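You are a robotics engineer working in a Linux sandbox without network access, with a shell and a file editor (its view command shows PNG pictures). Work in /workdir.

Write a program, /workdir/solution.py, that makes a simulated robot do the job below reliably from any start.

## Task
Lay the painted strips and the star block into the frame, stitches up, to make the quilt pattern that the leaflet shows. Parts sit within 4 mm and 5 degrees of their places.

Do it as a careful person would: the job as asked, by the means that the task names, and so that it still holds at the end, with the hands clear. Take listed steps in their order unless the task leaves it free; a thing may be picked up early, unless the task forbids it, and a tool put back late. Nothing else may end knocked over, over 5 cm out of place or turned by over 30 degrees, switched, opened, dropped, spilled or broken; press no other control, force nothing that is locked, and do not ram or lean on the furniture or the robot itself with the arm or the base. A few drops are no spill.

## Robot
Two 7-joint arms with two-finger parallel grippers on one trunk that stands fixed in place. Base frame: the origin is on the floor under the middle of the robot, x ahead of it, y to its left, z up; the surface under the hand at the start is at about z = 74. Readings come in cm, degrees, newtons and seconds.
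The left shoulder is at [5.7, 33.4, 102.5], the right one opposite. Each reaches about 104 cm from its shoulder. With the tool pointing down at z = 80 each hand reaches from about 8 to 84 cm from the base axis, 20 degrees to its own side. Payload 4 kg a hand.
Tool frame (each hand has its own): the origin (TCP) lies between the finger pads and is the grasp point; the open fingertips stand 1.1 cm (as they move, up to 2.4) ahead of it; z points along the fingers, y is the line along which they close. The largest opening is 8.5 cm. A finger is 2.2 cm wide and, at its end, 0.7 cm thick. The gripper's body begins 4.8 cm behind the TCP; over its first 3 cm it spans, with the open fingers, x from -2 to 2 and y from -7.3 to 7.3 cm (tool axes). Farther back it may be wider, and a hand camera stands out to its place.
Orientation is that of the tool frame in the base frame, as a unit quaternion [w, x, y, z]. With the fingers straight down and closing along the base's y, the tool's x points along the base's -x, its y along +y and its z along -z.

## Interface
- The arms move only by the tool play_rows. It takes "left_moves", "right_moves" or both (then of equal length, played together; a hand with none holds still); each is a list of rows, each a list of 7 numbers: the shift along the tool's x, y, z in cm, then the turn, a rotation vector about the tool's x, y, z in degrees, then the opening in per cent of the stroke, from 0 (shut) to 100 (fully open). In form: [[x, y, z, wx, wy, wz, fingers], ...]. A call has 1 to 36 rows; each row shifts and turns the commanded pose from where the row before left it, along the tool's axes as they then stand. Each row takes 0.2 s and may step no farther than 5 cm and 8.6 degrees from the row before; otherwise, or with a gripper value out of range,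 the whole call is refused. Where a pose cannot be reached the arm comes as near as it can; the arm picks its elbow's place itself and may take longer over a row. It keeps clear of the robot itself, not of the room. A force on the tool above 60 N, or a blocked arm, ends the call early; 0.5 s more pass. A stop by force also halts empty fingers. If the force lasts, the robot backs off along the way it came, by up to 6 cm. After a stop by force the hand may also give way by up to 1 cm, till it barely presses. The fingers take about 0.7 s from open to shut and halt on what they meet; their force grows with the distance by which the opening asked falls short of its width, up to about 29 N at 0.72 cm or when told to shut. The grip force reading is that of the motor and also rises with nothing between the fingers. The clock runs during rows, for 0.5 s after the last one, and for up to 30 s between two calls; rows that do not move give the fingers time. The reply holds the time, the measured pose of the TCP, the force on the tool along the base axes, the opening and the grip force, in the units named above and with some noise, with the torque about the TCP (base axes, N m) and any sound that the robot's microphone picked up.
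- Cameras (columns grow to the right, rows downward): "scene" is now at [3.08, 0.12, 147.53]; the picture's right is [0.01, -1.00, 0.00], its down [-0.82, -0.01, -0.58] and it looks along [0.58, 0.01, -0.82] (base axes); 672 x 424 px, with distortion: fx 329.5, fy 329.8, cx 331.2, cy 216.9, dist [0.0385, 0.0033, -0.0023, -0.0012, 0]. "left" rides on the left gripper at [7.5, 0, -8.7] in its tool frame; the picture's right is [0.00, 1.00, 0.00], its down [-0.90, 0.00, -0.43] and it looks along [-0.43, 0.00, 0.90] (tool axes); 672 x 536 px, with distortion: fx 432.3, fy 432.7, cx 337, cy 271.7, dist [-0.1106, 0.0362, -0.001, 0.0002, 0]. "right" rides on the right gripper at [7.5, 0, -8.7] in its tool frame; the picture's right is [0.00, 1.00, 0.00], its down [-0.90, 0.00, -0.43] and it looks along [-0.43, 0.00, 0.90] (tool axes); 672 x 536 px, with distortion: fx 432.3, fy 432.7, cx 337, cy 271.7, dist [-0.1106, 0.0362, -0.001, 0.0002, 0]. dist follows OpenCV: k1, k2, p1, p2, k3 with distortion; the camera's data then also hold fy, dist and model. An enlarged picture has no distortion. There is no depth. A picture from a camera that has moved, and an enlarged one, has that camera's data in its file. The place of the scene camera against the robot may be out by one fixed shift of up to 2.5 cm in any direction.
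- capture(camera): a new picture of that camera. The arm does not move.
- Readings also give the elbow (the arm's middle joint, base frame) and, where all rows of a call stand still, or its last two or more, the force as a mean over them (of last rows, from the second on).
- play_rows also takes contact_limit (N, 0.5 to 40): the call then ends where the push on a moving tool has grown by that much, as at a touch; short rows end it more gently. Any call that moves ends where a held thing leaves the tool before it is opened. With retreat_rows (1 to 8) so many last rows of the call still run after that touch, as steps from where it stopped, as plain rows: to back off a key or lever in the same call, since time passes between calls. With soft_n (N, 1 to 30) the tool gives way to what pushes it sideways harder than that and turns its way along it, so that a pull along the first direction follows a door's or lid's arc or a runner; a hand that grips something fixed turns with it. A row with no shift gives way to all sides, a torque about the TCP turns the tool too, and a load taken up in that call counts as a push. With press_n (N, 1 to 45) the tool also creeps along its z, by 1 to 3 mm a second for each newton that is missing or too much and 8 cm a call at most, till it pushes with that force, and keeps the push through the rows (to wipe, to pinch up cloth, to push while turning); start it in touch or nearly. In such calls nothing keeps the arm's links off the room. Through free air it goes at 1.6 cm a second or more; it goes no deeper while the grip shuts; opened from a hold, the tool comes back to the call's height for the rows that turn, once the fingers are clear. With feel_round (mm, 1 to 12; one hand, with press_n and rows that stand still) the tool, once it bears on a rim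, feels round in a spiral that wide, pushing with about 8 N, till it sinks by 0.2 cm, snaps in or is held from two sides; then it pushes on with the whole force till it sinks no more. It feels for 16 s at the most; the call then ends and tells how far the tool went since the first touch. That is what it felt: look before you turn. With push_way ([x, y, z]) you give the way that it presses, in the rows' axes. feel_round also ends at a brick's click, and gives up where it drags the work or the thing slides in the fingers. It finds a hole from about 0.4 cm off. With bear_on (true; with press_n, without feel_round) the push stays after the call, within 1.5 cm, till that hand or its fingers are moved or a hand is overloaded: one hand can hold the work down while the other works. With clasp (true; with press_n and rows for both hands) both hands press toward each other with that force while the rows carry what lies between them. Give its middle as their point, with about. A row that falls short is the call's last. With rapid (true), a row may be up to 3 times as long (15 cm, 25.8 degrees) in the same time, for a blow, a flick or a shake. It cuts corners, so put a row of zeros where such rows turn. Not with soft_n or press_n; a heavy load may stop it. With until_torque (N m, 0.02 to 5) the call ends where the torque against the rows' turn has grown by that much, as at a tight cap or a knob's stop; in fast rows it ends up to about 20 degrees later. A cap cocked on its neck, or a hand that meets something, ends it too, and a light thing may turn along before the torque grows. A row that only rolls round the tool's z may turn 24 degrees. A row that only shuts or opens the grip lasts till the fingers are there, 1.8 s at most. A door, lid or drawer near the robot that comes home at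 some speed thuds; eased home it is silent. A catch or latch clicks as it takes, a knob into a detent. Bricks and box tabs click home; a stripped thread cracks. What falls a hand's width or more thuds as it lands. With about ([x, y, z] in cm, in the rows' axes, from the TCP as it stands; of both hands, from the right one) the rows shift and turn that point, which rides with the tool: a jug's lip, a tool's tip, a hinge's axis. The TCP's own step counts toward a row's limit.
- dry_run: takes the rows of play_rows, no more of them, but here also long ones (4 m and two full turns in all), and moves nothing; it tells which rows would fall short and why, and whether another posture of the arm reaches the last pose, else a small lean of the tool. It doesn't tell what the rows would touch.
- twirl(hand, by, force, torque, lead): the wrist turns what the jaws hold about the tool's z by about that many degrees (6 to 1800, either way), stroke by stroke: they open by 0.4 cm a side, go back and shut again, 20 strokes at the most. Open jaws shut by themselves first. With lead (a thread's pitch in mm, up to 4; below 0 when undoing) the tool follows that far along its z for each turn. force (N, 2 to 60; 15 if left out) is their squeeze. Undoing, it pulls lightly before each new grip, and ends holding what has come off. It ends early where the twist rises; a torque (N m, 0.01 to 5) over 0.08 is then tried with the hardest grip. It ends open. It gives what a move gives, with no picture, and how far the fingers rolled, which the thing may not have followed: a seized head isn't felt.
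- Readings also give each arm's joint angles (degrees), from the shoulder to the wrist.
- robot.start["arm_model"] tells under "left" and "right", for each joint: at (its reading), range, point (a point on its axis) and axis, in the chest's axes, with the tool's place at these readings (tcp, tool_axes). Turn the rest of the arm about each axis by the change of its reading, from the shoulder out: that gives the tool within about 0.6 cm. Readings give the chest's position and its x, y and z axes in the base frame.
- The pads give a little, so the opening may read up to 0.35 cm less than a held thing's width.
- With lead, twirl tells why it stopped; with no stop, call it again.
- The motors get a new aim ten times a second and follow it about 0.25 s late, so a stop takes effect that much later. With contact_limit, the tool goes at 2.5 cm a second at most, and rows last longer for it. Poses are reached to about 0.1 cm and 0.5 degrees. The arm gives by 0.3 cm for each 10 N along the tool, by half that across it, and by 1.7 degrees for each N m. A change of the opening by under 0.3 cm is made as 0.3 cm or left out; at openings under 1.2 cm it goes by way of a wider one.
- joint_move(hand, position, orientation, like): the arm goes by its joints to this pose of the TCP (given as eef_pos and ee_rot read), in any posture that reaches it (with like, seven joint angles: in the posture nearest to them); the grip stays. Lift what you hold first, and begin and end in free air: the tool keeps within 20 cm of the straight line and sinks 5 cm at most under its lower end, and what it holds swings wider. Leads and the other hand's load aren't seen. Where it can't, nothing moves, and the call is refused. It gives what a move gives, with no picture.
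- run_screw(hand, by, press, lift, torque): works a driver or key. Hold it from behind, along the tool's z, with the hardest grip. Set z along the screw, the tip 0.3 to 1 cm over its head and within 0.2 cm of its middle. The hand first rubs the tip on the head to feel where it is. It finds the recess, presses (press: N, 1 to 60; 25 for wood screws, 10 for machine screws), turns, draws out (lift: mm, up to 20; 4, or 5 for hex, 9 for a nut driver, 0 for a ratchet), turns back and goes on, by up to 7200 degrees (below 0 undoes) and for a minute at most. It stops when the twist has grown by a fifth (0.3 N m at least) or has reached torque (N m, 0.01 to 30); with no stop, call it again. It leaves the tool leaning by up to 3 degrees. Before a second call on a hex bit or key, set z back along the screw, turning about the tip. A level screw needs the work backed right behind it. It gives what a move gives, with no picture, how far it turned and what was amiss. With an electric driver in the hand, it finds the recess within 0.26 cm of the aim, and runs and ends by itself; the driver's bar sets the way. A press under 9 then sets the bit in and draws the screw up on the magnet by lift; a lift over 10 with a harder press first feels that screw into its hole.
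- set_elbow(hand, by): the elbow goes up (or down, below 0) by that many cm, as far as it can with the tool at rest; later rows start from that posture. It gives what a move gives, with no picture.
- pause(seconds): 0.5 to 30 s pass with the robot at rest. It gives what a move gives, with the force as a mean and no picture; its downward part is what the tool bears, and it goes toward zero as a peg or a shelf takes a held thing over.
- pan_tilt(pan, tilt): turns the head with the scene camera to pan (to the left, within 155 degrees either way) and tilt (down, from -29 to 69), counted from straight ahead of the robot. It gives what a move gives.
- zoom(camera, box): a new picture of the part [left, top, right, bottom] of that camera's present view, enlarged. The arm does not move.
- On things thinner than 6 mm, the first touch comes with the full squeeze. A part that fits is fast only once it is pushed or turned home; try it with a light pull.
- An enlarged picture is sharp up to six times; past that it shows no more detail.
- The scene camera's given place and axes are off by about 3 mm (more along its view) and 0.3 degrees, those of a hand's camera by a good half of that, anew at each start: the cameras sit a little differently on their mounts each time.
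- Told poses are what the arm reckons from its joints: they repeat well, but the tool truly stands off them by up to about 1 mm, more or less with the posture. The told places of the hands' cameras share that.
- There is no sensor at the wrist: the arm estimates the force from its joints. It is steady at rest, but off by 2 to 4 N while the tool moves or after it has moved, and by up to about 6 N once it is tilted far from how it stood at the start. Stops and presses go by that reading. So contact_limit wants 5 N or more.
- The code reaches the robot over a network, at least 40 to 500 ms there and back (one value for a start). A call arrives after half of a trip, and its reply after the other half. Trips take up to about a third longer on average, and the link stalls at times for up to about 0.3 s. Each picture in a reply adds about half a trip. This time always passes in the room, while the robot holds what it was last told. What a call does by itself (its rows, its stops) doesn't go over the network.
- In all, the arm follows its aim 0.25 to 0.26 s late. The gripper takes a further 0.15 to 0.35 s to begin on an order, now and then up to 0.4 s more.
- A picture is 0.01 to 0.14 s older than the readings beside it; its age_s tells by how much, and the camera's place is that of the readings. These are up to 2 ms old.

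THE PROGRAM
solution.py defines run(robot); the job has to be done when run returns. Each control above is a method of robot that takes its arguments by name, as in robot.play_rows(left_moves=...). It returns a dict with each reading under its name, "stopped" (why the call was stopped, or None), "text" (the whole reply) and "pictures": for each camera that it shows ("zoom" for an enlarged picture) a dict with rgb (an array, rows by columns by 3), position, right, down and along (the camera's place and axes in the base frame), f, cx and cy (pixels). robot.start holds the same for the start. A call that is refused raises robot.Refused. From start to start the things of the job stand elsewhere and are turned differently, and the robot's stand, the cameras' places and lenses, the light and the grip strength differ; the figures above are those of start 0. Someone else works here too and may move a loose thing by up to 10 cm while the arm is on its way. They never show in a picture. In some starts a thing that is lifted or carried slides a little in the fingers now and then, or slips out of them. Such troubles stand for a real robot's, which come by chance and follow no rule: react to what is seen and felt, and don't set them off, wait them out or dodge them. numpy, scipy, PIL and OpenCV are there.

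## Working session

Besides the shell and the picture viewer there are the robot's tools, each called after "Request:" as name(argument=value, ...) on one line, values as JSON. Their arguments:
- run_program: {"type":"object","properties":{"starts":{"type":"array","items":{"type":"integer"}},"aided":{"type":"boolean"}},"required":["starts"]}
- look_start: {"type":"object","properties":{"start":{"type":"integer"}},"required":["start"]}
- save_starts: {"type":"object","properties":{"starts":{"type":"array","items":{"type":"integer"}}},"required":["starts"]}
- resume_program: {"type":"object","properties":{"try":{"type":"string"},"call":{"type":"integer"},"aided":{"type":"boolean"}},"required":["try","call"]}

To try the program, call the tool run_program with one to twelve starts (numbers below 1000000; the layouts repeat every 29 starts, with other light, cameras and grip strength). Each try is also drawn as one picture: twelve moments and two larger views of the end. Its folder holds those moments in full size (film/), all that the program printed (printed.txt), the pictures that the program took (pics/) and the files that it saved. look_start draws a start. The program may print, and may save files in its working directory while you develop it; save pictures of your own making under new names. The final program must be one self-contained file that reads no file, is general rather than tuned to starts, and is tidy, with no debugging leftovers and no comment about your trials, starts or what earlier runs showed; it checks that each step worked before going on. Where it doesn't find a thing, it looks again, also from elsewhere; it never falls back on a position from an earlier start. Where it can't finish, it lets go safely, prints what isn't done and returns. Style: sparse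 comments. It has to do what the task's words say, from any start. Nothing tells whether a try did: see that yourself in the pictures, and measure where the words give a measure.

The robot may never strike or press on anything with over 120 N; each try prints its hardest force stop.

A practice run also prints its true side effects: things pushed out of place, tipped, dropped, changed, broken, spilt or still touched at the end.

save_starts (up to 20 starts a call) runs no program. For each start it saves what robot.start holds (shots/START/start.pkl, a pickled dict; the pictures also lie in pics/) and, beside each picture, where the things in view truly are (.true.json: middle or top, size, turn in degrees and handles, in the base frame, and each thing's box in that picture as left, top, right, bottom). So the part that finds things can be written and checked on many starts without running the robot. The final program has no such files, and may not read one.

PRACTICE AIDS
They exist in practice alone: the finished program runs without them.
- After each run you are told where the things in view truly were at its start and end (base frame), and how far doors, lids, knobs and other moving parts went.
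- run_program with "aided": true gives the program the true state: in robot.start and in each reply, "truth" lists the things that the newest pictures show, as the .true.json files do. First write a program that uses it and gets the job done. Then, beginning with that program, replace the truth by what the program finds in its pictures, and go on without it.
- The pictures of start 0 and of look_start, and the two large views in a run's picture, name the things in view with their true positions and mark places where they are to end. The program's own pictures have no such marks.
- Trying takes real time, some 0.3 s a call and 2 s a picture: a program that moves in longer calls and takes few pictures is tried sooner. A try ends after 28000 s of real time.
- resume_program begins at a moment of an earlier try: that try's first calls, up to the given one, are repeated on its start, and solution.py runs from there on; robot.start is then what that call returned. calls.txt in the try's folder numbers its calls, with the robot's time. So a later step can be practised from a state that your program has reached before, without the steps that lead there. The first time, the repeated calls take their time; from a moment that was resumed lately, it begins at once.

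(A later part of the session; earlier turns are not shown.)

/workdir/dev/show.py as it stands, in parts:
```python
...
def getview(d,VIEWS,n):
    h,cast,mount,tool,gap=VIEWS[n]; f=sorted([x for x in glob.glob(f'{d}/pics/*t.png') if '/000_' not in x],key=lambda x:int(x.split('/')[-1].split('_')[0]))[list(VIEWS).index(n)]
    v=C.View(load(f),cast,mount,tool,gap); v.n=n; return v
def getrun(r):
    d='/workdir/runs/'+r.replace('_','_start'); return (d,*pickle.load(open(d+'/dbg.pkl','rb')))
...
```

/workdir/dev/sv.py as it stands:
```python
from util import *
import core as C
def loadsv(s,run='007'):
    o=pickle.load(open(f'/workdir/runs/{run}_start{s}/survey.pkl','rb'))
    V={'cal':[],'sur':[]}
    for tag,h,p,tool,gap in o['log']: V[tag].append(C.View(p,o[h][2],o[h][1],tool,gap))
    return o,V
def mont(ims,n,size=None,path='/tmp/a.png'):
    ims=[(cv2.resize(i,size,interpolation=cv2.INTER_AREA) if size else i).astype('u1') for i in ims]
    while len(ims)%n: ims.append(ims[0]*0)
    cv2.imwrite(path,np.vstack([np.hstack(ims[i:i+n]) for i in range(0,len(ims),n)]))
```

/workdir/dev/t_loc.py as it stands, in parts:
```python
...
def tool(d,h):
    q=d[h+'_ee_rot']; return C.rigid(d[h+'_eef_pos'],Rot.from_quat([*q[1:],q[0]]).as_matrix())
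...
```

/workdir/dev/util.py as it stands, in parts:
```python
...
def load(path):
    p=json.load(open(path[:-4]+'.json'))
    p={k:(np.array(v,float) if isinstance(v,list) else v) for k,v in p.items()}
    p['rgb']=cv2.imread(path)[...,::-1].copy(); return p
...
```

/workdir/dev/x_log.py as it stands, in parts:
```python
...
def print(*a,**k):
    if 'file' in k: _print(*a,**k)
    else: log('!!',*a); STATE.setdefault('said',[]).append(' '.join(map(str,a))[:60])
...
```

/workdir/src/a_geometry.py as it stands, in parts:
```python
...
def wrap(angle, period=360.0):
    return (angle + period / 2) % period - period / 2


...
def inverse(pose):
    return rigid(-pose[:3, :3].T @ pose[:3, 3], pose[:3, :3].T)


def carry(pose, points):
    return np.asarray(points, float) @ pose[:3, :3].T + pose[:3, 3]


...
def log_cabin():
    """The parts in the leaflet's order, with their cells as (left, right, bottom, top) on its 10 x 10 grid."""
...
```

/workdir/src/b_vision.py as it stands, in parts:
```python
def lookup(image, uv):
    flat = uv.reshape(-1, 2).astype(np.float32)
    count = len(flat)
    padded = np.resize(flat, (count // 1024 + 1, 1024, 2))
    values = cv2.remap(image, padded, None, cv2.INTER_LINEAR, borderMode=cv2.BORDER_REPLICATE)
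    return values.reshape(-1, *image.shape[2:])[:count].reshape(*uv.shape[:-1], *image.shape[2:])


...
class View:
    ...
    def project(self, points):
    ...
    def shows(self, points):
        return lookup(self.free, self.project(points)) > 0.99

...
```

```bash
cd /workdir; cut -c1-200 runs/011_start0/log.txt | sed 's/  */ /g' | head -120
```

```text
 17 44 frame left [58.09 -0.4 75.8 0. -0. 0.01] [-0.17 0.11 0.03 -0.03 -0.03 -0. ]
 44 92 frame right [58.2 -0.44 75.83 0. -0. -0.03] [-0.03 0.03 0.02 -0.01 0. 0. ]
 56 108 standing [([97.0, -3.0, 91.0], [6.0, 22.0, 22.0]), ([58.0, 58.0, 75.0], [9.0, 10.0, 6.0])] missing []
 56 108 advance long blue strip
 61 131 inspected [40.17 32.63 74.66 0. 0. 87.11] (0.93, True)
 61 131 pick long blue strip left G[ 0. 0. 2.38 180. 0. 0. ]
 68 146 closed gap 1.75 err [ 0.01 -0.01 -0.04 -0.04 -0.12 -0.21] pre 0.89 0.85 [ 0.02 -0.04] hold [ 0.04 0.07 2.39 -179.94 0.25 0.25] skew 0.09 fit 0.93 0.84
 72 155 hold [ -0.09 0.07 2.51 -179.93 -0.04 0.18] fit 0.93 0.85 gap 1.75 F [0.6, 1.5, 0.0]
 75 161 slid [1. 0.] [-0.34 0.3 0.55] -> [ 0.07 0.39 0.52 -0.5 2.07 0.18] stop F [1.5, 2.0, 2.5]
 77 163 hold [ -0.2 0.07 2.58 -179.93 -0.08 0.11] fit 0.93 0.85 gap 1.75 F [0.8, 2.8, 0.7]
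 77 163 entered True [-0.08 0.36 -0.03 0.11 -0.08 -0.28] rise 0.03 top -0.01
 79 168 slid [ 0. -1.] [-0.19 0.33 -0.05] -> [-0.18 -0.28 -0.02 0.48 -0.16 0.08] free F [4.8, 2.3, 0.6]
 86 176 confirm True long blue strip (0.18, 0.03, 0.11) [-0.03 0.18 -0.02] fit 0.97 mark 1.0
 86 176 advance short blue strip
 91 192 inspected [ 60.35 -36.3 75.56 0. 0. 97.41] (0.86, True)
 91 192 pick short blue strip right G[ 0. 0. 2.38 180. 0. 0. ]
 97 201 closed gap 1.75 err [ 0.02 -0.04 -0.01 0.01 0.03 0.25] pre 0.85 0.88 [-0.01 -0.01] hold [ -0.02 0.02 2.37 -179.97 -0.11 -0.22] skew 0.09 fit 0.91 0.85
 101 208 hold [ -0.03 0.02 2.41 -179.96 -0.37 -0.22] fit 0.93 0.82 gap 1.75 F [-0.8, -0.5, -0.2]
 106 217 slid [-1. 0.] [ 0.33 -0.4 0.82] -> [-0.34 -0.32 1.05 -0.08 -0.89 0.03] free F [2.0, 0.3, -0.5]
 108 220 hold [ -0.01 0.02 2.42 -179.95 -0.7 -0.22] fit 0.93 0.71 gap 1.75 F [2.2, -0.5, 0.9]
 108 220 entered True [-0.23 -0.35 -0.02 0.06 0.35 -0.17] rise 0.03 top 0.03
 110 224 slid [-0. 1.] [-0.26 -0.34 -0.03] -> [-0.26 0.06 -0.05 0.05 0.47 0.26] stop F [0.5, -2.1, 2.5]
 117 233 confirm True short blue strip (0.29, 0.04, 0.08) [-0.29 0.03 0.03] fit 0.96 mark 1.0
 117 233 advance long yellow strip
 122 243 inspected [67.5 33.88 75.56 0. 0. 63.1 ] (0.95, True)
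 122 243 pick long yellow strip left G[ 0. 0. 2.38 180. 0. 0. ]
 128 252 closed gap 1.75 err [-0.03 -0.07 -0.09 0.09 0.15 0.29] pre 0.89 0.78 [-0.06 0.03] hold [ 0.02 0.04 2.46 -179.98 -0.4 -0.05] skew 0.18 fit 0.93 0.84
 132 261 hold [ 0.02 0.05 2.44 -180. -0.26 -0.01] fit 0.93 0.84 gap 1.75 F [-1.3, 1.0, 0.6]
 135 268 slid [-1. -0.] [ 0.29 -0.39 0.91] -> [-0.41 -0.36 1.04 0.08 -0.47 -0.12] free F [0.4, -3.2, 2.0]
 137 270 hold [ 0.03 0.04 2.46 179.98 -0.59 0. ] fit 0.93 0.83 gap 1.75 F [0.1, -2.6, 2.9]
 137 270 entered True [-0.34 -0.34 0.07 0.13 0.07 -0.13] rise 0.03 top 0.08
 139 274 slid [-0. 1.] [-0.34 -0.35 0. ] -> [-0.34 -0.07 -0.01 -0.34 0.27 0.19] stop F [-1.0, -0.5, 3.3]
 146 282 confirm True long yellow strip (0.21, 0.03, 0.38) [0.21 0.04 0.01] fit 0.93 mark 1.0
 146 282 advance short yellow strip
 150 294 inspected [ 44.02 18.03 74.89 -90. -0. 92.38] (0.9, True)
 150 294 tip_up short yellow strip
 150 294 hand_over short yellow strip
 150 294 pick short yellow strip left G[ -2.2 -1.89 0. 90. 0. 180. ]
 156 304 closed gap 1.27 err [-0.04 0.03 -0.06 -0.18 0. 0.09] pre 0.85 0.76 [0.07 0. ] hold [ -2.23 0.06 1.99 89.93 -0.46 180. ] skew 0.25 fit 0.9 0.81
 159 311 hold [ -2.22 0.06 1.89 89.92 -0.39 179.99] fit 0.9 0.84 gap 1.27 F [-0.9, 0.7, 0.6]
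 165 326 closed gap 1.75 err [-0.04 -0.07 -0.07 0.05 0.09 0.18] pre 0.9 0.84 [-0.01 -0.09] hold [ -2.5 0. 2.11 179.84 -1.24 -0.03] skew 0.15 fit 0.82 0.81
 168 333 set_down right
 169 333 hold [ -2.5 0.01 2.11 179.85 -1.4 -0.1 ] fit 0.9 0.89 gap 1.75 F [1.0, 1.4, 0.9]
 174 345 advance short yellow strip
 178 354 inspected [42.12 -8.33 74.66 -0. 0. 89.76] (0.89, True)
 178 354 pick short yellow strip right G[ 0. 0. 2.38 180. 0. 0. ]
 184 366 closed gap 1.75 err [ 0.05 -0.06 -0.02 -0.29 0.21 0.32] pre 0.9 0.81 [-0.11 -0.01] hold [ -0.05 0. 2.41 -179.99 -0.84 -0.27] skew 0.21 fit 0.94 0.86
 188 372 hold [ -0.07 0. 2.32 179.99 -0.03 -0.23] fit 0.92 0.84 gap 1.75 F [-1.1, -1.2, 0.2]
 192 380 slid [ 1. -0.] [-0.32 0.31 1.33] -> [ 0.16 0.4 1.31 -0.12 2.67 0.04] stop F [-2.4, -0.3, -1.1]
 194 383 hold [ -0.09 0. 2.34 179.96 -0.21 -0.2 ] fit 0.92 0.67 gap 1.75 F [-3.2, -0.8, 2.7]
 194 383 entered True [ 0.13 0.41 0.13 -0.13 0.23 -0.06] rise 0.03 top 0.16
 196 388 slid [ 0. -1.] [0.04 0.35 0.1 ] -> [-0.03 -0.11 0.1 0.42 0.21 0.01] free F [0.4, 5.1, 1.2]
 203 396 confirm True short yellow strip (0.11, 0.03, 0.02) [ 0.08 -0.07 0.01] fit 0.97 mark 1.0
 203 396 advance long green strip
 207 405 inspected [ 36.96 -21. 75.01 0. 0. 127.5 ] (0.89, True)
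 207 405 pick long green strip right G[ 0. 0. 2.73 180. 0. 0. ]
 213 414 closed gap 1.75 err [-0.01 -0.01 -0.05 -0.04 -0.31 0.06] pre 0.91 0.83 [-0.03 0.02] hold [ 0.02 0. 2.75 179.97 0.35 -0.1 ] skew 0.13 fit 0.94 0.84
 217 419 hold [ 0.02 0. 2.76 179.95 0.21 -0.14] fit 0.94 0.85 gap 1.75 F [-1.1, -1.1, -0.6]
 220 426 slid [-1. -0.] [ 0.25 -0.37 1.25] -> [-0.38 -0.35 1.3 0.11 -2.15 0.17] free F [-0.3, 2.9, 0.3]
 222 429 hold [ -0.02 -0. 2.92 179.97 -1.03 -0.19] fit 0.94 0.85 gap 1.75 F [-0.5, 2.7, 0.4]
 222 429 entered True [-0.32 -0.29 -0.03 -0.03 0.75 0.21] rise 0.07 top 0.06
 224 434 slid [0. 1.] [-0.33 -0.31 -0.1 ] -> [-0.36 0.09 -0.09 -0.36 1.03 0.54] stop F [0.2, 0.6, -0.3]
 231 442 confirm True long green strip (0.18, 0.04, 0.43) [-0.18 0.03 0.03] fit 0.96 mark 1.0
 231 442 advance short green strip
 235 452 inspected [ 66.49 -33.43 75.91 0. 0. 89.93] (0.87, True)
 235 452 pick short green strip right G[ 0. 0. 2.73 180. 0. 0. ]
 241 460 closed gap 1.75 err [ 0.02 -0.03 -0.03 -0. -0.21 0.27] pre 0.95 0.78 [-0.03 0.08] hold [ -0.03 -0. 2.76 179.92 -0.17 -0.23] skew 0.13 fit 0.94 0.76
 245 467 hold [ 0. -0. 2.73 179.85 -0.28 -0.23] fit 0.94 0.7 gap 1.75 F [-0.3, -0.1, -0.1]
 248 474 slid [-1. 0.] [ 0.34 -0.43 1.6 ] -> [-0.44 -0.4 1.75 -0.04 -0.75 0.15] free F [2.6, 0.2, 0.0]
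 250 477 hold [ -0.03 -0. 2.76 179.79 0.46 -0.23] fit 0.92 0.57 gap 1.75 F [3.8, 0.4, 0.6]
 250 477 entered True [-0.36 -0.42 0.13 -0.05 -0.79 -0.27] rise 0.07 top 0.22
 252 481 slid [-0. 1.] [-0.36 -0.42 0.02] -> [-0.36 -0.08 -0. -0.33 -0.35 0.03] stop F [0.5, -0.9, 0.1]
 259 489 confirm True short green strip (0.22, 0.01, 0.02) [-0.19 -0.1 -0. ] fit 0.97 mark 1.0
 259 489 advance long cream strip
 264 506 inspected [60.76 32.49 75.91 0. 0. 90.03] (0.83, True)
 264 506 pick long cream strip left G[ 0. 0. 2.73 180. 0. 0. ]
 270 515 closed gap 1.75 err [-0.02 0.02 -0.04 0.06 -0.2 0.21] pre 0.9 0.78 [-0.02 -0.03] hold [ 0.01 0.04 2.74 -179.96 0.15 -0.04] skew 0.18 fit 0.94 0.74
 274 525 hold [ -0. 0.05 2.78 -179.99 -0.19 -0.03] fit 0.94 0.78 gap 1.75 F [-0.8, 1.8, 0.6]
 278 532 slid [-1. -0.] [ 0.35 -0.32 1.67] -> [-0.38 -0.33 1.67 0.09 -0.54 -0.26] free F [0.2, 0.4, 0.9]
 280 536 hold [ -0. 0.05 2.75 180. -0.99 -0.14] fit 0.94 0.76 gap 1.75 F [2.0, -0.6, 2.3]
 280 536 entered True [-0.43 -0.3 0.11 0.09 0.76 0.34] rise 0.03 top 0.19
 282 540 slid [-0. 1.] [-0.36 -0.23 0.04] -> [-0.27 -0.08 0.04 -0.01 0.83 0.58] stop F [-0.8, 1.4, 1.2]
 289 548 confirm True long cream strip (0.23, 0.02, 0.42) [0.22 0.06 0.02] fit 0.96 mark 1.0
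 289 548 advance short cream strip
 294 560 inspected [ 44.31 -35.83 75.72 -2.48 7.21 159.85] (0.93, True)
 294 560 pick short cream strip right G[ 0. 0. 2.73 180. 0. 0. ]
 301 576 closed gap 1.75 err [-0.1 -0.05 -0.06 0.06 0.15 -0.03] pre 0.89 0.79 [-0. 0.05] hold [ 0.01 0.02 2.76 -179.99 -0.43 -0.26] skew 0.16 fit 0.93 0.73
 305 585 hold [ 0.02 0.02 2.7 179.94 0.62 -0.23] fit 0.93 0.73 gap 1.75 F [-1.7, 0.1, -0.3]
 308 593 slid [-1. 0.] [0.31 0.38 2. ] -> [-0.41 0.35 2.08 -0.07 -3.25 0.03] free F [2.9, -0.3, 0.1]
 310 596 hold [ -0.02 0.02 2.78 179.85 -0.56 -0.2 ] fit 0.91 0.79 gap 1.75 F [3.7, -0.3, 1.6]
 310 596 entered True [-0.34 0.34 0.07 -0.19 0.74 -0.47] rise 0.11 top 0.14
 312 601 slid [ 0. -1.] [-0.37 0.34 0.06] -> [-0.4 -0.12 0.05 0.2 0.9 -0.11] free F [1.2, 4.8, 0.0]
 319 611 confirm True short cream strip (0.29, 0.01, 0.17) [-0.28 -0.08 -0. ] fit 0.97 mark 1.0
 319 611 advance long teal strip
 323 620 inspected [ 55.28 -34.29 76.26 0. 0. 89.91] (0.88, True)
 323 620 pick long teal strip right G[ 0. 0. 3.08 180. 0. 0. ]
 329 629 closed gap 1.75 err [ 0.02 0.02 0.02 0. -0.26 0.11] pre 0.95 0.78 [-0.03 0.08] hold [ -0.08 0. 3.06 179.91 -0.17 -0.04] skew 0.14 fit 0.94 0.82
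 333 635 hold [ -0.06 0. 3.02 179.93 0.09 -0.1 ] fit 0.94 0.89 gap 1.75 F [-0.8, -0.6, -1.1]
 336 642 slid [-1. -0.] [ 0.21 -0.34 1.97] -> [-0.51 -0.35 1.99 -0.4 -3.33 -0.03] free F [-1.5, 3.4, -0.3]
 338 645 hold [ -0.06 0. 3.03 179.92 0.02 -0.15] fit 0.94 0.81 gap 1.75 F [-2.0, 4.0, 0.5]
 338 645 entered True [-0.34 -0.34 0.19 -0.16 -0.13 0.02] rise 0.15 top 0.20
 340 650 slid [0. 1.] [-0.36 -0.38 0.09] -> [-0.35 0.13 0.09 -0.56 0.14 0.02] stop F [0.3, -0.2, -1.6]
 347 659 confirm True long teal strip (0.12, 0.01, 0.15) [-0.09 0.08 -0.01] fit 0.92 mark 1.0
 347 659 advance short teal strip
 352 674 inspected [74.51 15.01 76.26 0. 0. 34.19] (0.9, True)
 352 674 pick short teal strip left G[ 0. 0. 3.08 180. 0. 0. ]
 358 682 closed gap 1.75 err [ 0.01 -0.02 -0.08 -0.27 -0.13 0.24] pre 0.86 0.74 [-0.1 -0.02] hold [ -0.01 0.06 3.17 -179.77 0.61 -0.27] skew 0.08 fit 0.89 0.76
 362 686 hold [ -0.02 0.06 3.18 -179.64 0.6 -0.28] fit 0.91 0.72 gap 1.75 F [2.1, -0.6, 1.5]
 365 693 slid [-1. 0.] [ 0.32 -0.41 2.37] -> [-0.54 -0.4 2.46 -0.21 -0.71 0.09] free F [1.2, 1.2, 2.0]
 367 697 hold [ -0.27 0.05 2.56 -179.39 -10.1 -0.15] fit 0.69 0.7 gap 1.75 F [4.3, -0.6, 2.7]
 367 697 entered False [-0.74 -0.29 0.61 0.57 10.66 -0.08] rise 0.03 top 1.47
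 367 697 !! the short teal strip sits badly in the fingers
 367 697 recover
 369 700 set_down left
 370 700 hold [ -0.02 0.06 3.19 -179.63 0.62 -0.18] fit 0.91 0.73 gap 1.75 F [-0.3, 1.6, -0.1]
 375 711 advance short teal strip
 379 721 inspected [ 42.28 11.54 75.36 0. 0. -89.94] (0.91, True)
 379 721 pick short teal strip left G[ 0. 0. 3.08 180. 0. 0. ]
 385 730 closed gap 1.75 err [-0.04 -0.04 -0.01 -0.39 0.33 0.31] pre 0.9 0.78 [-0.05 -0. ] hold [ -0.01 0.06 3.08 -179.72 -0.1 -0.14] skew 0.15 fit 0.93 0.82
 389 737 hold [ -0.01 0.06 3.26 -179.68 -0.49 -0.1 ] fit 0.91 0.72 gap 1.75 F [0.6, 2.1, 0.8]
```

View /workdir/runs/011_start0/film.png

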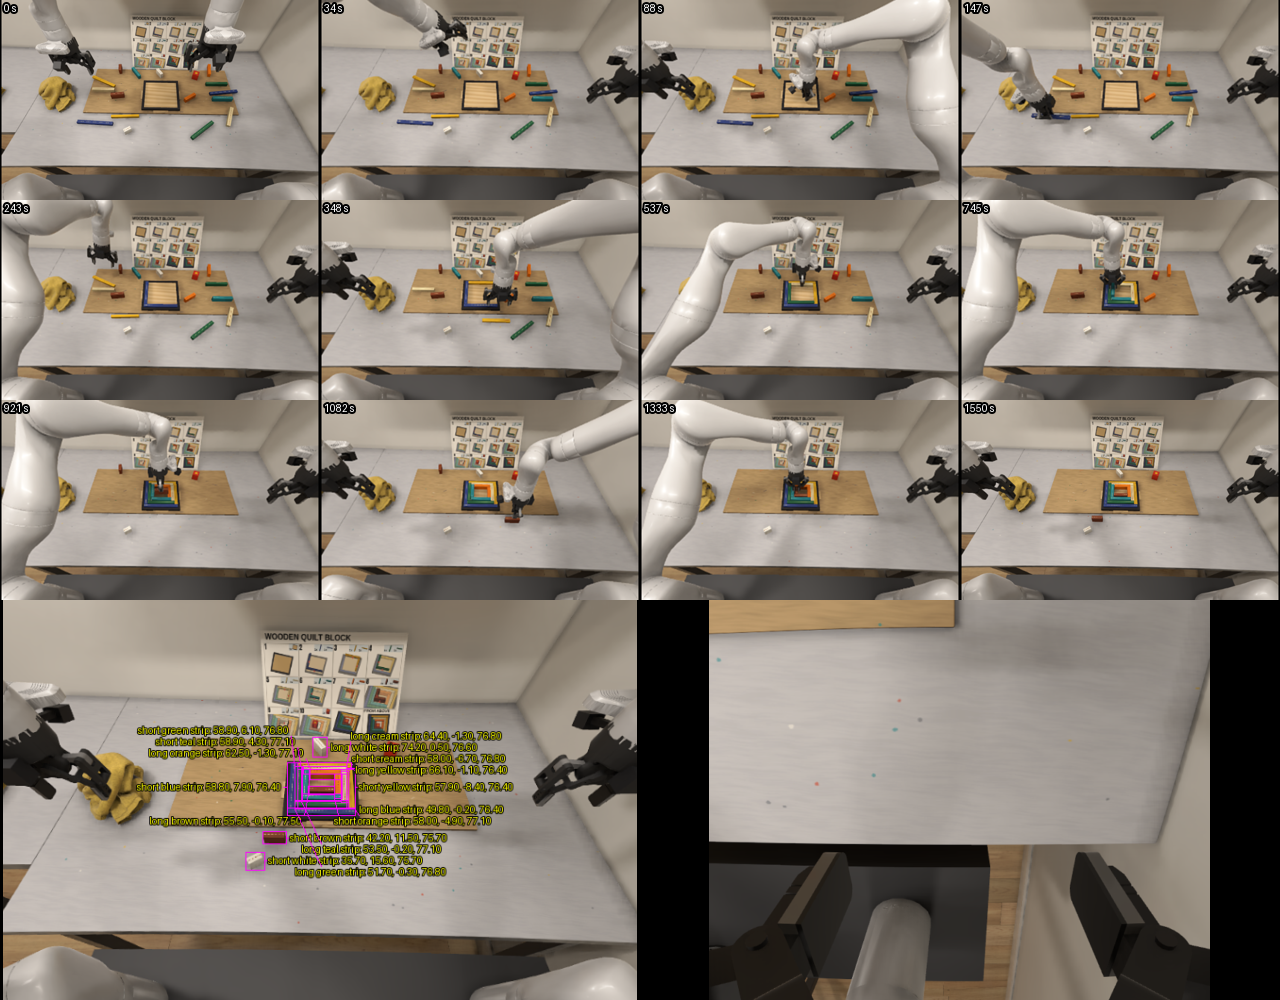

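```bash
cd /workdir && cut -c1-200 runs/011_start0/log.txt | sed 's/  */ /g' | sed -n '121,235p'
```

```text
 393 744 slid [-1. 0.] [ 0.31 -0.26 2.3 ] -> [-0.55 -0.29 2.41 0.32 -0.66 0.25] free F [0.8, 2.7, 0.8]
 395 748 hold [ -0.05 0.06 3.34 -179.66 -0.91 -0.04] fit 0.94 0.56 gap 1.75 F [0.6, 2.7, 6.7]
 395 748 entered True [-0.52 -0.38 0.02 0.11 0.25 -0.28] rise 0.03 top 0.05
 397 753 slid [-0. 1.] [-0.38 -0.39 0.04] -> [-0.36 -0.11 0.04 -0.34 0.34 -0.16] stop F [1.8, 1.0, 3.5]
 404 761 confirm True short teal strip (0.20, 0.05, 0.07) [-0.19 -0.06 -0.04] fit 0.97 mark 1.0
 404 761 advance long orange strip
 409 775 inspected [ 77.64 -30.88 76.26 0. 0. -8.84] (0.92, True)
 409 775 pick long orange strip right G[ -2.98 0. 3.08 180. 0. 0. ]
 415 784 closed gap 1.75 err [-0.03 -0.04 0. 0.06 0. 0.02] pre 0.89 0.77 [-0.06 0.01] hold [ 3.03 -0. 3.1 179.99 0.66 0.03] skew 0.03 fit 0.93 0.81
 419 791 hold [ 3.03 -0.01 3.14 179.99 0.03 -0.07] fit 0.93 0.84 gap 1.75 F [-1.9, 0.0, 0.2]
 422 798 slid [1. 0.] [-0.32 0.35 2.35] -> [ 0.45 0.31 2.37 -0.18 0.46 -0.06] free F [-1.2, -3.5, 0.0]
 424 802 hold [ 3.03 -0.01 3.13 179.97 0.16 -0.13] fit 0.93 0.85 gap 1.75 F [-0.7, -5.6, 2.6]
 424 802 entered True [ 0.28 0.26 0.15 -0.2 0.01 -0.23] rise 0.03 top 0.16
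 426 807 slid [-0. -1.] [ 0.22 0.37 -0. ] -> [ 0.23 0.03 -0.01 0.21 0.24 0.49] stop F [-2.6, -2.5, 0.4]
 433 815 confirm True long orange strip (0.13, 0.03, 0.25) [0.12 0.03 0.03] fit 0.91 mark 1.0
 433 815 advance short orange strip
 437 822 inspected [ 55.88 -16.56 76.26 0. 0. 124.2 ] (0.94, True)
 437 822 pick short orange strip right G[ 0. 0. 3.08 180. 0. 0. ]
 443 831 closed gap 1.75 err [ 0.01 -0.02 -0.04 -0.11 0.34 -0.14] pre 0.94 0.91 [-0.02 0. ] hold [ -0.06 0.02 3.11 -179.87 -0.8 -0.12] skew 0.13 fit 0.87 0.89
 447 838 hold [ -0.05 0.02 3.07 -179.83 0.11 -0.14] fit 0.92 0.74 gap 1.75 F [-1.3, -1.0, -0.4]
 450 846 slid [-1. 0.] [0.21 0.33 2.64] -> [-0.55 0.28 2.79 0.05 -5.27 -0.16] free F [2.7, 0.3, 0.4]
 452 851 hold [ -0.06 0.02 3.1 -179.85 -0.69 -0.17] fit 0.53 0.57 gap 1.75 F [2.7, 0.2, 1.3]
 452 851 entered True [-0.37 0.28 0.1 -0.17 0.63 -0. ] rise 0.11 top 0.14
 454 856 slid [ 0. -1.] [-0.37 0.27 0.03] -> [-0.4 -0.12 0.04 0.26 0.69 0.32] stop F [-0.3, 1.2, 0.4]
 461 864 confirm True short orange strip (0.06, 0.03, 0.28) [ 0.04 -0.04 -0.03] fit 0.88 mark 1.0
 461 864 advance long brown strip
 466 880 inspected [56.36 23.59 76.61 0. 0. 97.52] (1.02, True)
 466 880 pick long brown strip left G[ 0. 0. 3.43 180. 0. 0. ]
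 472 890 closed gap 1.75 err [-0.03 -0.01 0.04 -0.35 0.03 -0.17] pre 0.95 0.88 [-0.01 -0.01] hold [ -0.03 0.04 3.38 -179.69 0.04 0.08] skew 0.15 fit 0.93 0.86
 473 891 STOP stopped in row 5 (left hand): the held thing left the tool; the commanded pose is now the [2.0, 1.5, 1.6] [-0.6, 0.7, -0.6]
 473 891 !! the left arm stopped in row 5 (left hand): the held thing left the tool; the commanded pose is now the measured one
 473 891 recover
 474 892 advance long brown strip
 474 892 hunt long brown strip
 482 903 inspected [56.37 23.65 76.61 0. 0. 98.72] (1.02, True)
 482 903 pick long brown strip left G[ 0. 0. 3.43 180. 0. 0. ]
 488 912 closed gap 1.75 err [-0.06 0.07 -0.06 -0.03 -0.37 0.08] pre 0.89 0.88 [-0.04 0. ] hold [ 0.03 0.05 3.48 -179.82 0.55 -0.06] skew 0.14 fit 0.85 0.84
 492 922 hold [ 0.03 0.04 3.62 -179.87 0.4 0.02] fit 0.92 0.81 gap 1.75 F [-0.5, 1.1, 2.2]
 495 929 slid [-1. -0.] [0.19 0.4 2.68] -> [-0.58 0.36 2.81 0.29 -5.26 -0.22] free F [0.8, -1.8, 1.1]
 497 934 hold [ -0.03 0.05 3.71 -179.95 -0.3 0.02] fit 0.76 0.64 gap 1.75 F [1.6, -2.0, 1.9]
 497 934 entered True [-0.51 0.42 -0.03 -0.29 0.34 -0.05] rise 0.03 top -0.00
 499 939 slid [ 0. -1.] [-0.45 0.39 -0.05] -> [-0.47 -0.29 -0.05 0.05 0.79 0.09] free F [4.1, 0.9, 4.4]
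 505 946 confirm False short teal strip (0.16, 0.36, 0.40) [-0.03 0.15 -0.24] fit 0.94 mark None
 505 946 confirm False short orange strip (0.40, 0.13, 0.26) [-0.38 0.14 -0.08] fit 0.96 mark None
 505 946 confirm True long brown strip (0.19, 0.05, 0.08) [ 0.05 0.19 -0.04] fit 0.88 mark 1.0
 509 951 confirm False short orange strip (0.44, 0.01, 0.08) [-0.41 0.15 -0.01] fit 0.98 mark None
 509 951 !! the short orange strip is not in its place
 509 951 recover
 509 951 advance short orange strip
 513 962 inspected [55.14 -0.08 77.51 0. 0. 90.11] (0.78, True)
 513 962 set_aside long brown strip
 513 962 pick long brown strip right G[ 0. 0. 2.7 180. 0. 90. ]
 520 978 closed gap 7.15 err [ 0.06 -0.02 0.03 -0.14 0.25 0.16] pre 0.93 0.62 [-0.09 -0.08] hold [ -0.7 -0.01 1.53 175.77 0.12 89.82] skew -0.25 fit 0.67 0.51
 521 980 set_down right
 522 980 hold [ 0.01 -0.03 2.82 178.66 0.07 89.83] fit 0.85 0.77 gap 7.15 F [-0.5, 0.7, -1.3]
 527 989 advance short orange strip
 531 996 inspected [57.88 -4.98 77.16 0. 0. -0.03] (0.85, True)
 531 996 set_aside short orange strip
 531 996 pick short orange strip right G[ 0. 0. 3.18 180. 0. 180. ]
 537 1006 closed gap 1.75 err [ 0.05 -0.03 -0.05 0.27 -0.38 0.33] pre 0.92 0.57 [ 0.03 -0. ] hold [ -0.62 -0. 2.36 179.87 0.23 179.78] skew -0.25 fit 0.57 0.76
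 538 1007 set_down right
 539 1007 hold [ -0.06 0.01 3.52 -179.95 -0.07 179.81] fit 0.92 0.89 gap 1.75 F [-1.5, 0.8, -1.7]
 544 1017 advance short orange strip
 548 1027 inspected [ 42.14 -4.37 75.36 -0. 0. -89.12] (0.83, True)
 548 1027 pick short orange strip right G[ 0. 0. 3.08 180. 0. 0. ]
 554 1036 closed gap 1.75 err [-0.01 -0.02 -0.02 -0.04 -0.33 -0.27] pre 0.94 0.65 [-0.04 0. ] hold [ 0.01 0.02 3.11 -179.92 -0.05 0.12] skew 0.14 fit 0.92 0.75
 558 1043 hold [ 0.02 0.02 3.08 -179.89 0.51 0.02] fit 0.92 0.73 gap 1.75 F [-1.8, -0.9, 0.2]
 561 1051 slid [-1. 0.] [0.16 0.4 2.64] -> [-0.68 0.37 2.77 -0.01 -5.1 -0.21] free F [2.5, -0.1, -0.8]
 563 1056 hold [ -0.99 0.02 3.17 -179.63 2.39 -0.02] fit 0.53 0.67 gap 1.75 F [3.6, 0.1, 1.4]
 563 1056 entered True [-1.44 0.32 -0.01 0.1 -2.12 0.1 ] rise 0.07 top 0.13
 565 1060 slid [ 0. -1.] [-1.43 0.34 -0.04] -> [-1.42 0.02 -0.03 0.61 -2.04 0.17] stop F [1.0, 1.4, 0.2]
 572 1069 confirm True short orange strip (0.33, 0.01, 0.08) [-0.32 0.1 -0. ] fit 0.96 mark 1.0
 572 1069 advance long brown strip
 576 1078 inspected [ 42.16 -16.42 75.71 0. 0. 89.42] (0.91, True)
 576 1078 pick long brown strip right G[ 0. 0. 3.43 180. 0. 0. ]
 582 1087 closed gap 1.75 err [ 0.02 -0. -0.04 -0.42 0.42 0.02] pre 0.95 0.82 [-0.03 0.02] hold [ -0.09 0.01 3.45 -179.76 -0.45 -0.14] skew 0.13 fit 0.92 0.85
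 586 1092 hold [ -0.08 0.01 3.43 -179.54 -0.47 -0.24] fit 0.93 0.84 gap 1.75 F [-0.7, 0.2, -1.4]
 589 1100 slid [1. 0.] [-0.2 -0.38 2.73] -> [ 0.56 -0.38 2.76 -0.26 5.1 0.01] free F [-0.9, -4.6, 1.8]
 591 1105 hold [ -0.58 0.01 2.84 -179.7 21.24 -0.22] fit 0.74 0.74 gap 1.75 F [-1.2, -6.6, 1.6]
 591 1105 entered False [ -0.19 -0.39 0.69 0.01 -21.34 -0.26] rise 0.11 top 2.12
 591 1105 !! the long brown strip sits badly in the fingers
 591 1105 recover
 593 1108 set_down right
 594 1108 hold [ -0.63 0.01 2.88 -179.62 21.02 -0.19] fit 0.67 0.63 gap 1.75 F [-1.2, 0.5, -2.0]
 596 1112 STOP stopped in row 5 (right hand): the force on the tool changed by as much as was asked; the [0.2, 0.6, 0.3] [-1.1, 1.3, -0.4]
 599 1116 advance long brown strip
 607 1129 inspected [ 42.33 -11.66 75.71 0. 0. 89.92] (0.93, True)
 607 1129 pick long brown strip right G[ 0. 0. 3.43 180. 0. 0. ]
 613 1138 closed gap 1.75 err [ 0.03 0. -0. 0.17 0.26 0.14] pre 0.95 0.82 [-0.03 0.02] hold [ -0.09 0.02 3.44 179.86 -0.34 -0.11] skew 0.10 fit 0.93 0.85
 617 1143 hold [ -0.08 0.02 3.41 179.8 -0.29 -0.16] fit 0.92 0.84 gap 1.75 F [-1.8, -1.4, -0.3]
 620 1150 slid [1. 0.] [-0.14 -0.32 2.68] -> [ 0.57 -0.45 2.77 0.21 5.24 -0.04] free F [-1.0, -5.0, 0.9]
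 622 1155 hold [ -0.07 0.02 3.41 179.81 -0.24 -0.24] fit 0.71 0.46 gap 1.75 F [-0.8, -5.5, 2.0]
 622 1155 entered True [ 0.31 -0.44 0.1 -0.12 -0.07 -0.31] rise 0.11 top 0.10
 624 1160 slid [0. 1.] [ 0.27 -0.46 0.02] -> [ 0.26 0.16 0.05 -0.27 -0.16 -0.05] free F [2.2, -2.2, -0.7]
 630 1168 confirm False short teal strip (0.17, 0.49, 0.42) [-0. 0.17 -0.32] fit 0.89 mark None
 630 1168 confirm True long brown strip (0.10, 0.02, 0.11) [0.05 0.09 0.01] fit 0.9 mark 1.0
 634 1172 advance short brown strip
 639 1188 inspected [77.38 25.25 76.61 0. 0. 7.98] (1.0, True)
 639 1188 pick short brown strip left G[ -1.18 0. 3.43 180. 0. 0. ]
 646 1197 closed gap 1.75 err [-0.03 0.06 -0.01 0.08 -0.05 0.21] pre 0.94 0.69 [-0.04 -0.03] hold [ 1.14 0.07 3.42 -179.8 0.96 -0.06] skew 0.12 fit 0.71 0.67
 650 1203 hold [ 1.21 0.05 3.14 -179.64 0.49 -0.49] fit 0.74 0.74 gap 1.75 F [0.5, 1.7, -0.8]
 653 1210 slid [-1. 0.] [ 0.3 -0.33 3.12] -> [-0.55 -0.33 3.14 0.02 -0.72 -0.28] free F [3.2, 0.2, 0.4]
 655 1214 hold [ 0.81 0.06 2.21 -179.76 -2.28 -0.28] fit 0.58 0.66 gap 1.75 F [4.7, 2.2, 3.9]
 655 1214 entered False [-0.9 -0.33 1.37 -0.23 2.62 -0.04] rise 0.39 top 1.50
 655 1214 !! the short brown strip sits badly in the fingers
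 655 1214 recover
 657 1217 set_down left
 658 1217 hold [ 1.19 0.06 3.23 -179.66 0.55 -0.38] fit 0.8 0.7 gap 1.75 F [0.5, 0.3, 0.0]
 663 1228 advance short brown strip
 672 1247 inspected [42.23 12.67 75.71 0. 0. 88.49] (0.91, True)
 672 1247 pick short brown strip left G[ 0. 0. 3.43 180. 0. 0. ]
 680 1263 closed gap 1.75 err [-0.02 0.02 -0.07 0.03 0.08 0.15] pre 0.94 0.81 [-0.02 -0.02] hold [ -0.08 0.05 3.49 -179.64 0.13 -0.22] skew 0.16 fit 0.88 0.83
 684 1270 hold [ -0.07 0.05 3.5 -179.41 -0.6 -0.25] fit 0.91 0.77 gap 1.75 F [1.8, 0.1, 0.8]
 687 1277 slid [-1. 0.] [ 0.28 -0.4 2.99] -> [-0.64 -0.41 3. 0.24 -0.54 -0.06] free F [1.6, 2.0, -0.1]
 689 1282 hold [ -0.63 0.04 2.28 -179.51 5.57 -0.03] fit 0.67 0.77 gap 1.75 F [3.5, 0.5, 2.0]
```

```bash
cd /workdir/dev && python3 show.py 011_0 367 591 594 646 650 655
```

```text
(no output)
```

View /tmp/a.png

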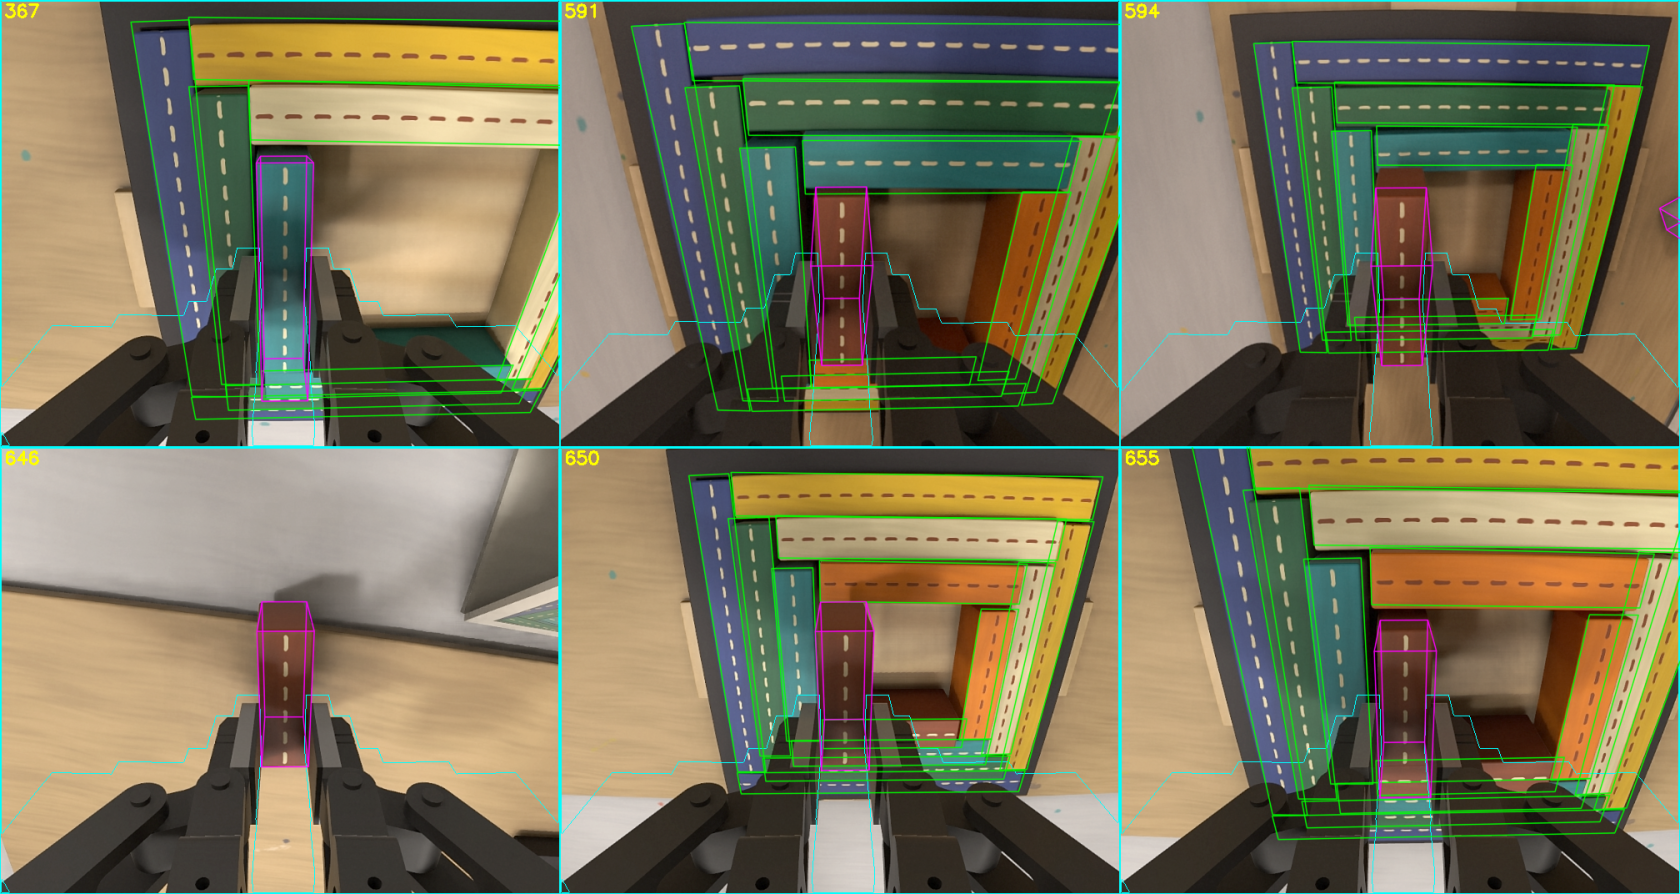

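```bash
cd /workdir/dev && cat > t_seam.py <<'E'
from show import *
d,VIEWS,SNAPS,fix=getrun(sys.argv[1]); P={p.name:p for p in C.log_cabin()}
def prof(v,part,hold,xs):
    pts=np.stack([np.c_[xs,np.full_like(xs,y),np.full_like(xs,part.half[2])] for y in np.linspace(-.42,.42,15)],1)
    W=C.carry(v.tool@hold,pts); L=C.lookup(v.tint,v.project(W))[...,2]
    return (L[:,5:10].mean(1)-L[:,[0,1,2,-3,-2,-1]].mean(1)), v.shows(W[:,7])
rows=[]
for s in SNAPS:
    if s['tag'] not in('closed','hold'): continue
    n=s['views'][0]; v=getview(d,VIEWS,n); k=s['held'][-1]; part=P[k]; hold=C.inverse(v.tool)@s['parts'][k]
    xs=np.arange(-part.half[0]+.15,part.half[0]-.15,.02)
    if s['tag']=='closed': H=hold; ref,ok=prof(v,part,H,xs); print('\n',k,n,VIEWS[n][0],end=': '); 
    p,_=prof(v,part,H,xs)
    if s['tag']=='closed':
        z=np.exp(2j*np.pi*xs/.9); a=(p-p.mean())@z; print('phase %.2f amp %.2f'%(C.wrap(np.angle(a*np.sign(-a.real))-np.pi,2*np.pi)*.9/2/np.pi*np.sign(hold[0,0]),abs(a)/len(xs)),end=' ')
        continue
    out=[]
    for m in (xs*np.sign(H[0,0])>0,xs*np.sign(H[0,0])<0):
        sh=np.arange(-.44,.45,.02); c=[np.corrcoef(ref[m&ok],prof(v,part,H,xs+t)[0][m&ok])[0,1] for t in sh]; out.append(sh[np.argmax(c)]*np.sign(H[0,0]))
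    print('| %d ncc %.2f sh %.2f %.2f'%(n,np.corrcoef(ref[ok],p[ok])[0,1],*out),end=' ')
E
python3 t_seam.py 011_0
```

```text
 long blue strip 68 left: phase -0.06 amp 0.08 | 72 ncc 0.95 sh 0.00 0.00 | 77 ncc 0.95 sh 0.00 0.00 
 short blue strip 97 right: phase -0.03 amp 0.10 | 101 ncc 0.95 sh 0.00 0.00 | 108 ncc 0.95 sh 0.00 0.00 
 long yellow strip 128 left: phase -0.06 amp 0.06 | 132 ncc 0.97 sh 0.00 0.00 | 137 ncc 0.97 sh 0.00 0.00 
 short yellow strip 156 left: phase -0.00 amp 0.01 | 159 ncc 0.82 sh -0.00 0.06 
 short yellow strip 165 right: phase -0.02 amp 0.04 | 169 ncc 0.52 sh 0.00 -0.10 
 short yellow strip 184 right: phase -0.06 amp 0.06 | 188 ncc 0.95 sh 0.00 0.00 | 194 ncc 0.95 sh 0.00 0.00 
 long green strip 213 right: phase -0.01 amp 0.13 | 217 ncc 0.95 sh 0.00 -0.02 | 222 ncc 0.94 sh 0.00 -0.02 
 short green strip 241 right: phase -0.04 amp 0.13 | 245 ncc 0.96 sh 0.00 0.00 | 250 ncc 0.96 sh 0.00 0.00 
 long cream strip 270 left: phase -0.04 amp 0.07 | 274 ncc 0.88 sh 0.00 0.00 | 280 ncc 0.84 sh 0.02 -0.04 
 short cream strip 301 right: phase -0.03 amp 0.07 | 305 ncc 0.94 sh 0.00 0.00 | 310 ncc 0.95 sh 0.00 0.00 
 long teal strip 329 right: phase -0.04 amp 0.09 | 333 ncc 0.97 sh 0.00 0.00 | 338 ncc 0.97 sh 0.00 0.00 
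 short teal strip 358 left: phase 0.00 amp 0.07 | 362 ncc 0.96 sh 0.00 0.00 | 367 ncc 0.96 sh 0.00 0.00 | 370 ncc 0.97 sh 0.00 0.00 
 short teal strip 385 left: phase -0.01 amp 0.07 | 389 ncc 0.11 sh 0.14 0.26 | 395 ncc 0.13 sh 0.14 0.26 
 long orange strip 415 right: phase 0.01 amp 0.06 | 419 ncc 0.89 sh 0.00 -0.02 | 424 ncc 0.90 sh 0.00 -0.02 
 short orange strip 443 right: phase -0.03 amp 0.07 | 447 ncc 0.87 sh 0.00 -0.02 | 452 ncc 0.89 sh 0.00 -0.02 
 long brown strip 472 left: phase -0.02 amp 0.08 
 long brown strip 488 left: phase -0.02 amp 0.08 | 492 ncc 0.50 sh 0.10 0.14 | 497 ncc 0.47 sh 0.10 0.14 
 long brown strip 520 right: phase 0.12 amp 0.01 | 522 ncc 0.56 sh 0.00 0.00 
 short orange strip 537 right: phase 0.04 amp 0.02 | 539 ncc 0.98 sh -0.00 -0.00 
 short orange strip 554 right: phase -0.02 amp 0.06 | 558 ncc 0.94 sh 0.00 0.00 | 563 ncc 0.97 sh 0.00 0.00 
 long brown strip 582 right: phase -0.02 amp 0.09 | 586 ncc 0.97 sh 0.00 0.00 | 591 ncc 0.96 sh 0.00 0.00 | 594 ncc 0.96 sh 0.00 0.00 
 long brown strip 613 right: phase -0.02 amp 0.09 | 617 ncc 0.97 sh 0.00 0.00 | 622 ncc 0.97 sh 0.00 0.00 
 short brown strip 646 left: phase 0.03 amp 0.08 | 650 ncc 0.97 sh 0.00 0.00 | 655 ncc 0.97 sh 0.00 0.00 | 658 ncc 0.98 sh 0.00 0.00 
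 short brown strip 680 left: phase 0.00 amp 0.08 | 684 ncc 0.96 sh 0.00 0.00 | 689 ncc 0.96 sh 0.00 0.00 | 692 ncc 0.95 sh 0.00 0.00 
 short brown strip 707 left: phase 0.00 amp 0.08 | 711 ncc 0.95 sh 0.00 0.00 | 716 ncc 0.93 sh 0.00 0.00 | 719 ncc 0.93 sh 0.00 0.00 
 short brown strip 734 left: phase -0.02 amp 0.08 
 short brown strip 755 left: phase -0.02 amp 0.00 | 757 ncc 0.31 sh 0.44 -0.44 
 short brown strip 772 left: phase 0.03 amp 0.08 | 774 ncc 1.00 sh -0.00 -0.00 
 short brown strip 789 left: phase 0.01 amp 0.07 | 793 ncc 0.97 sh 0.00 0.00 | 798 ncc 0.97 sh 0.00 0.00 | 801 ncc 0.97 sh 0.00 0.00 
 short brown strip 816 left: phase 0.01 amp 0.08 | 820 ncc 0.97 sh 0.00 0.00 | 825 ncc 0.97 sh 0.00 0.00 | 828 ncc 0.96 sh 0.00 0.00 
numpy/lib/_function_base_impl.py:571: RuntimeWarning: Mean of empty slice.
  avg = a.mean(axis, **keepdims_kw)
numpy/_core/_methods.py:136: RuntimeWarning: invalid value encountered in divide
  ret = um.true_divide(
numpy/lib/_function_base_impl.py:3057: RuntimeWarning: Degrees of freedom <= 0 for slice
  c = cov(x, y, rowvar, dtype=dtype)
numpy/lib/_function_base_impl.py:2914: RuntimeWarning: divide by zero encountered in divide
  c *= np.true_divide(1, fact)
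numpy/lib/_function_base_impl.py:2914: RuntimeWarning: invalid value encountered in multiply
  c *= np.true_divide(1, fact)
```

```bash
cd /workdir && cut -c1-200 runs/011_start0/log.txt | sed 's/  */ /g' | awk '$1>=730 && $1<=790'; python3 - <<'E'
import pickle,numpy as np
c=pickle.load(open('/workdir/runs/011_start0/conf.pkl','rb'))
a=np.array([[x[3],x[4],x[5],x[6],x[7] if x[7] is not None else np.nan] for x in c]); print(len(a)); print(np.nanpercentile(a,[0,5,50,95,100],axis=0).round(2))
E
```

```text
 734 1362 closed gap 1.75 err [-0.01 -0.06 -0.04 0.14 0.46 -0.06] pre 0.94 0.82 [-0.05 -0. ] hold [ -0.08 0.06 3.48 -179.9 -0.58 0.04] skew 0.17 fit 0.91 0.83
 736 1368 STOP stopped in row 15 (left hand): the held thing left the tool; the commanded pose is now the [1.4, 1.6, 1.3] [-1.0, -0.5, -0.3]
 736 1368 !! the left arm stopped in row 15 (left hand): the held thing left the tool; the commanded pose is now the measured one
 736 1368 recover
 737 1369 advance short brown strip
 737 1369 hunt short brown strip
 749 1392 inspected [58.65 -0.35 78.32 89.63 43.96 16.91] (0.97, True)
 749 1392 tip_up short brown strip
 749 1392 hand_over short brown strip
 749 1392 set_aside short brown strip
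 749 1392 pick short brown strip left G[-1.97 2.01 0. 90. 0. 20. ]
 755 1403 closed gap 3.4 err [ 0.06 -0.07 -0.05 -0.11 0.07 0.04] pre 0.88 0.56 [ 0.1 -0. ] hold [ 1.04 0.05 2.58 -89.97 -20.76 0.04] skew 0.08 fit 0.48 0.51
 756 1404 set_down left
 757 1404 hold [ 0.94 0.06 2.65 -89.94 -18.55 -0.02] fit 0.83 0.76 gap 3.4 F [-1.2, 0.3, -0.4]
 762 1417 advance short brown strip
 766 1425 inspected [ 42.32 7.52 74.89 90. -0. -89.94] (0.91, True)
 766 1425 tip_up short brown strip
 766 1425 pick short brown strip left G[ 0. 1.75 1.16 180. -55. -90. ]
 772 1435 closed gap 5.35 err [-0. -0.05 -0.12 -0.04 -0.07 0.46] pre 0.94 0.87 [-0. -0.03] hold [ -0.17 0.01 2.26 -124.33 0.13 -90.24] skew 0.25 fit 0.88 0.86
 773 1437 set_down left
 774 1437 hold [ -0.19 0.01 2.29 -124.16 0.15 -90.3 ] fit 0.85 0.85 gap 5.35 F [0.3, 1.6, -0.4]
 779 1447 advance short brown strip
 783 1454 inspected [ 42.15 11.63 75.71 0. -0. -90.3 ] (0.91, True)
 783 1454 pick short brown strip left G[ 0. 0. 3.43 180. 0. 0. ]
 789 1462 closed gap 1.75 err [ 0.05 -0.13 -0.01 0.4 -0.08 0.15] pre 0.94 0.74 [-0.05 -0.01] hold [ -0.11 0.07 3.42 179.88 0.32 0.11] skew 0.18 fit 0.91 0.78
119
[[0.01 0.01 0.   0.77 1.  ]
 [0.06 0.01 0.02 0.88 1.  ]
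 [0.16 0.05 0.17 0.96 1.  ]
 [0.3  0.2  0.58 0.97 1.  ]
 [0.44 0.49 0.79 0.98 1.  ]]
```

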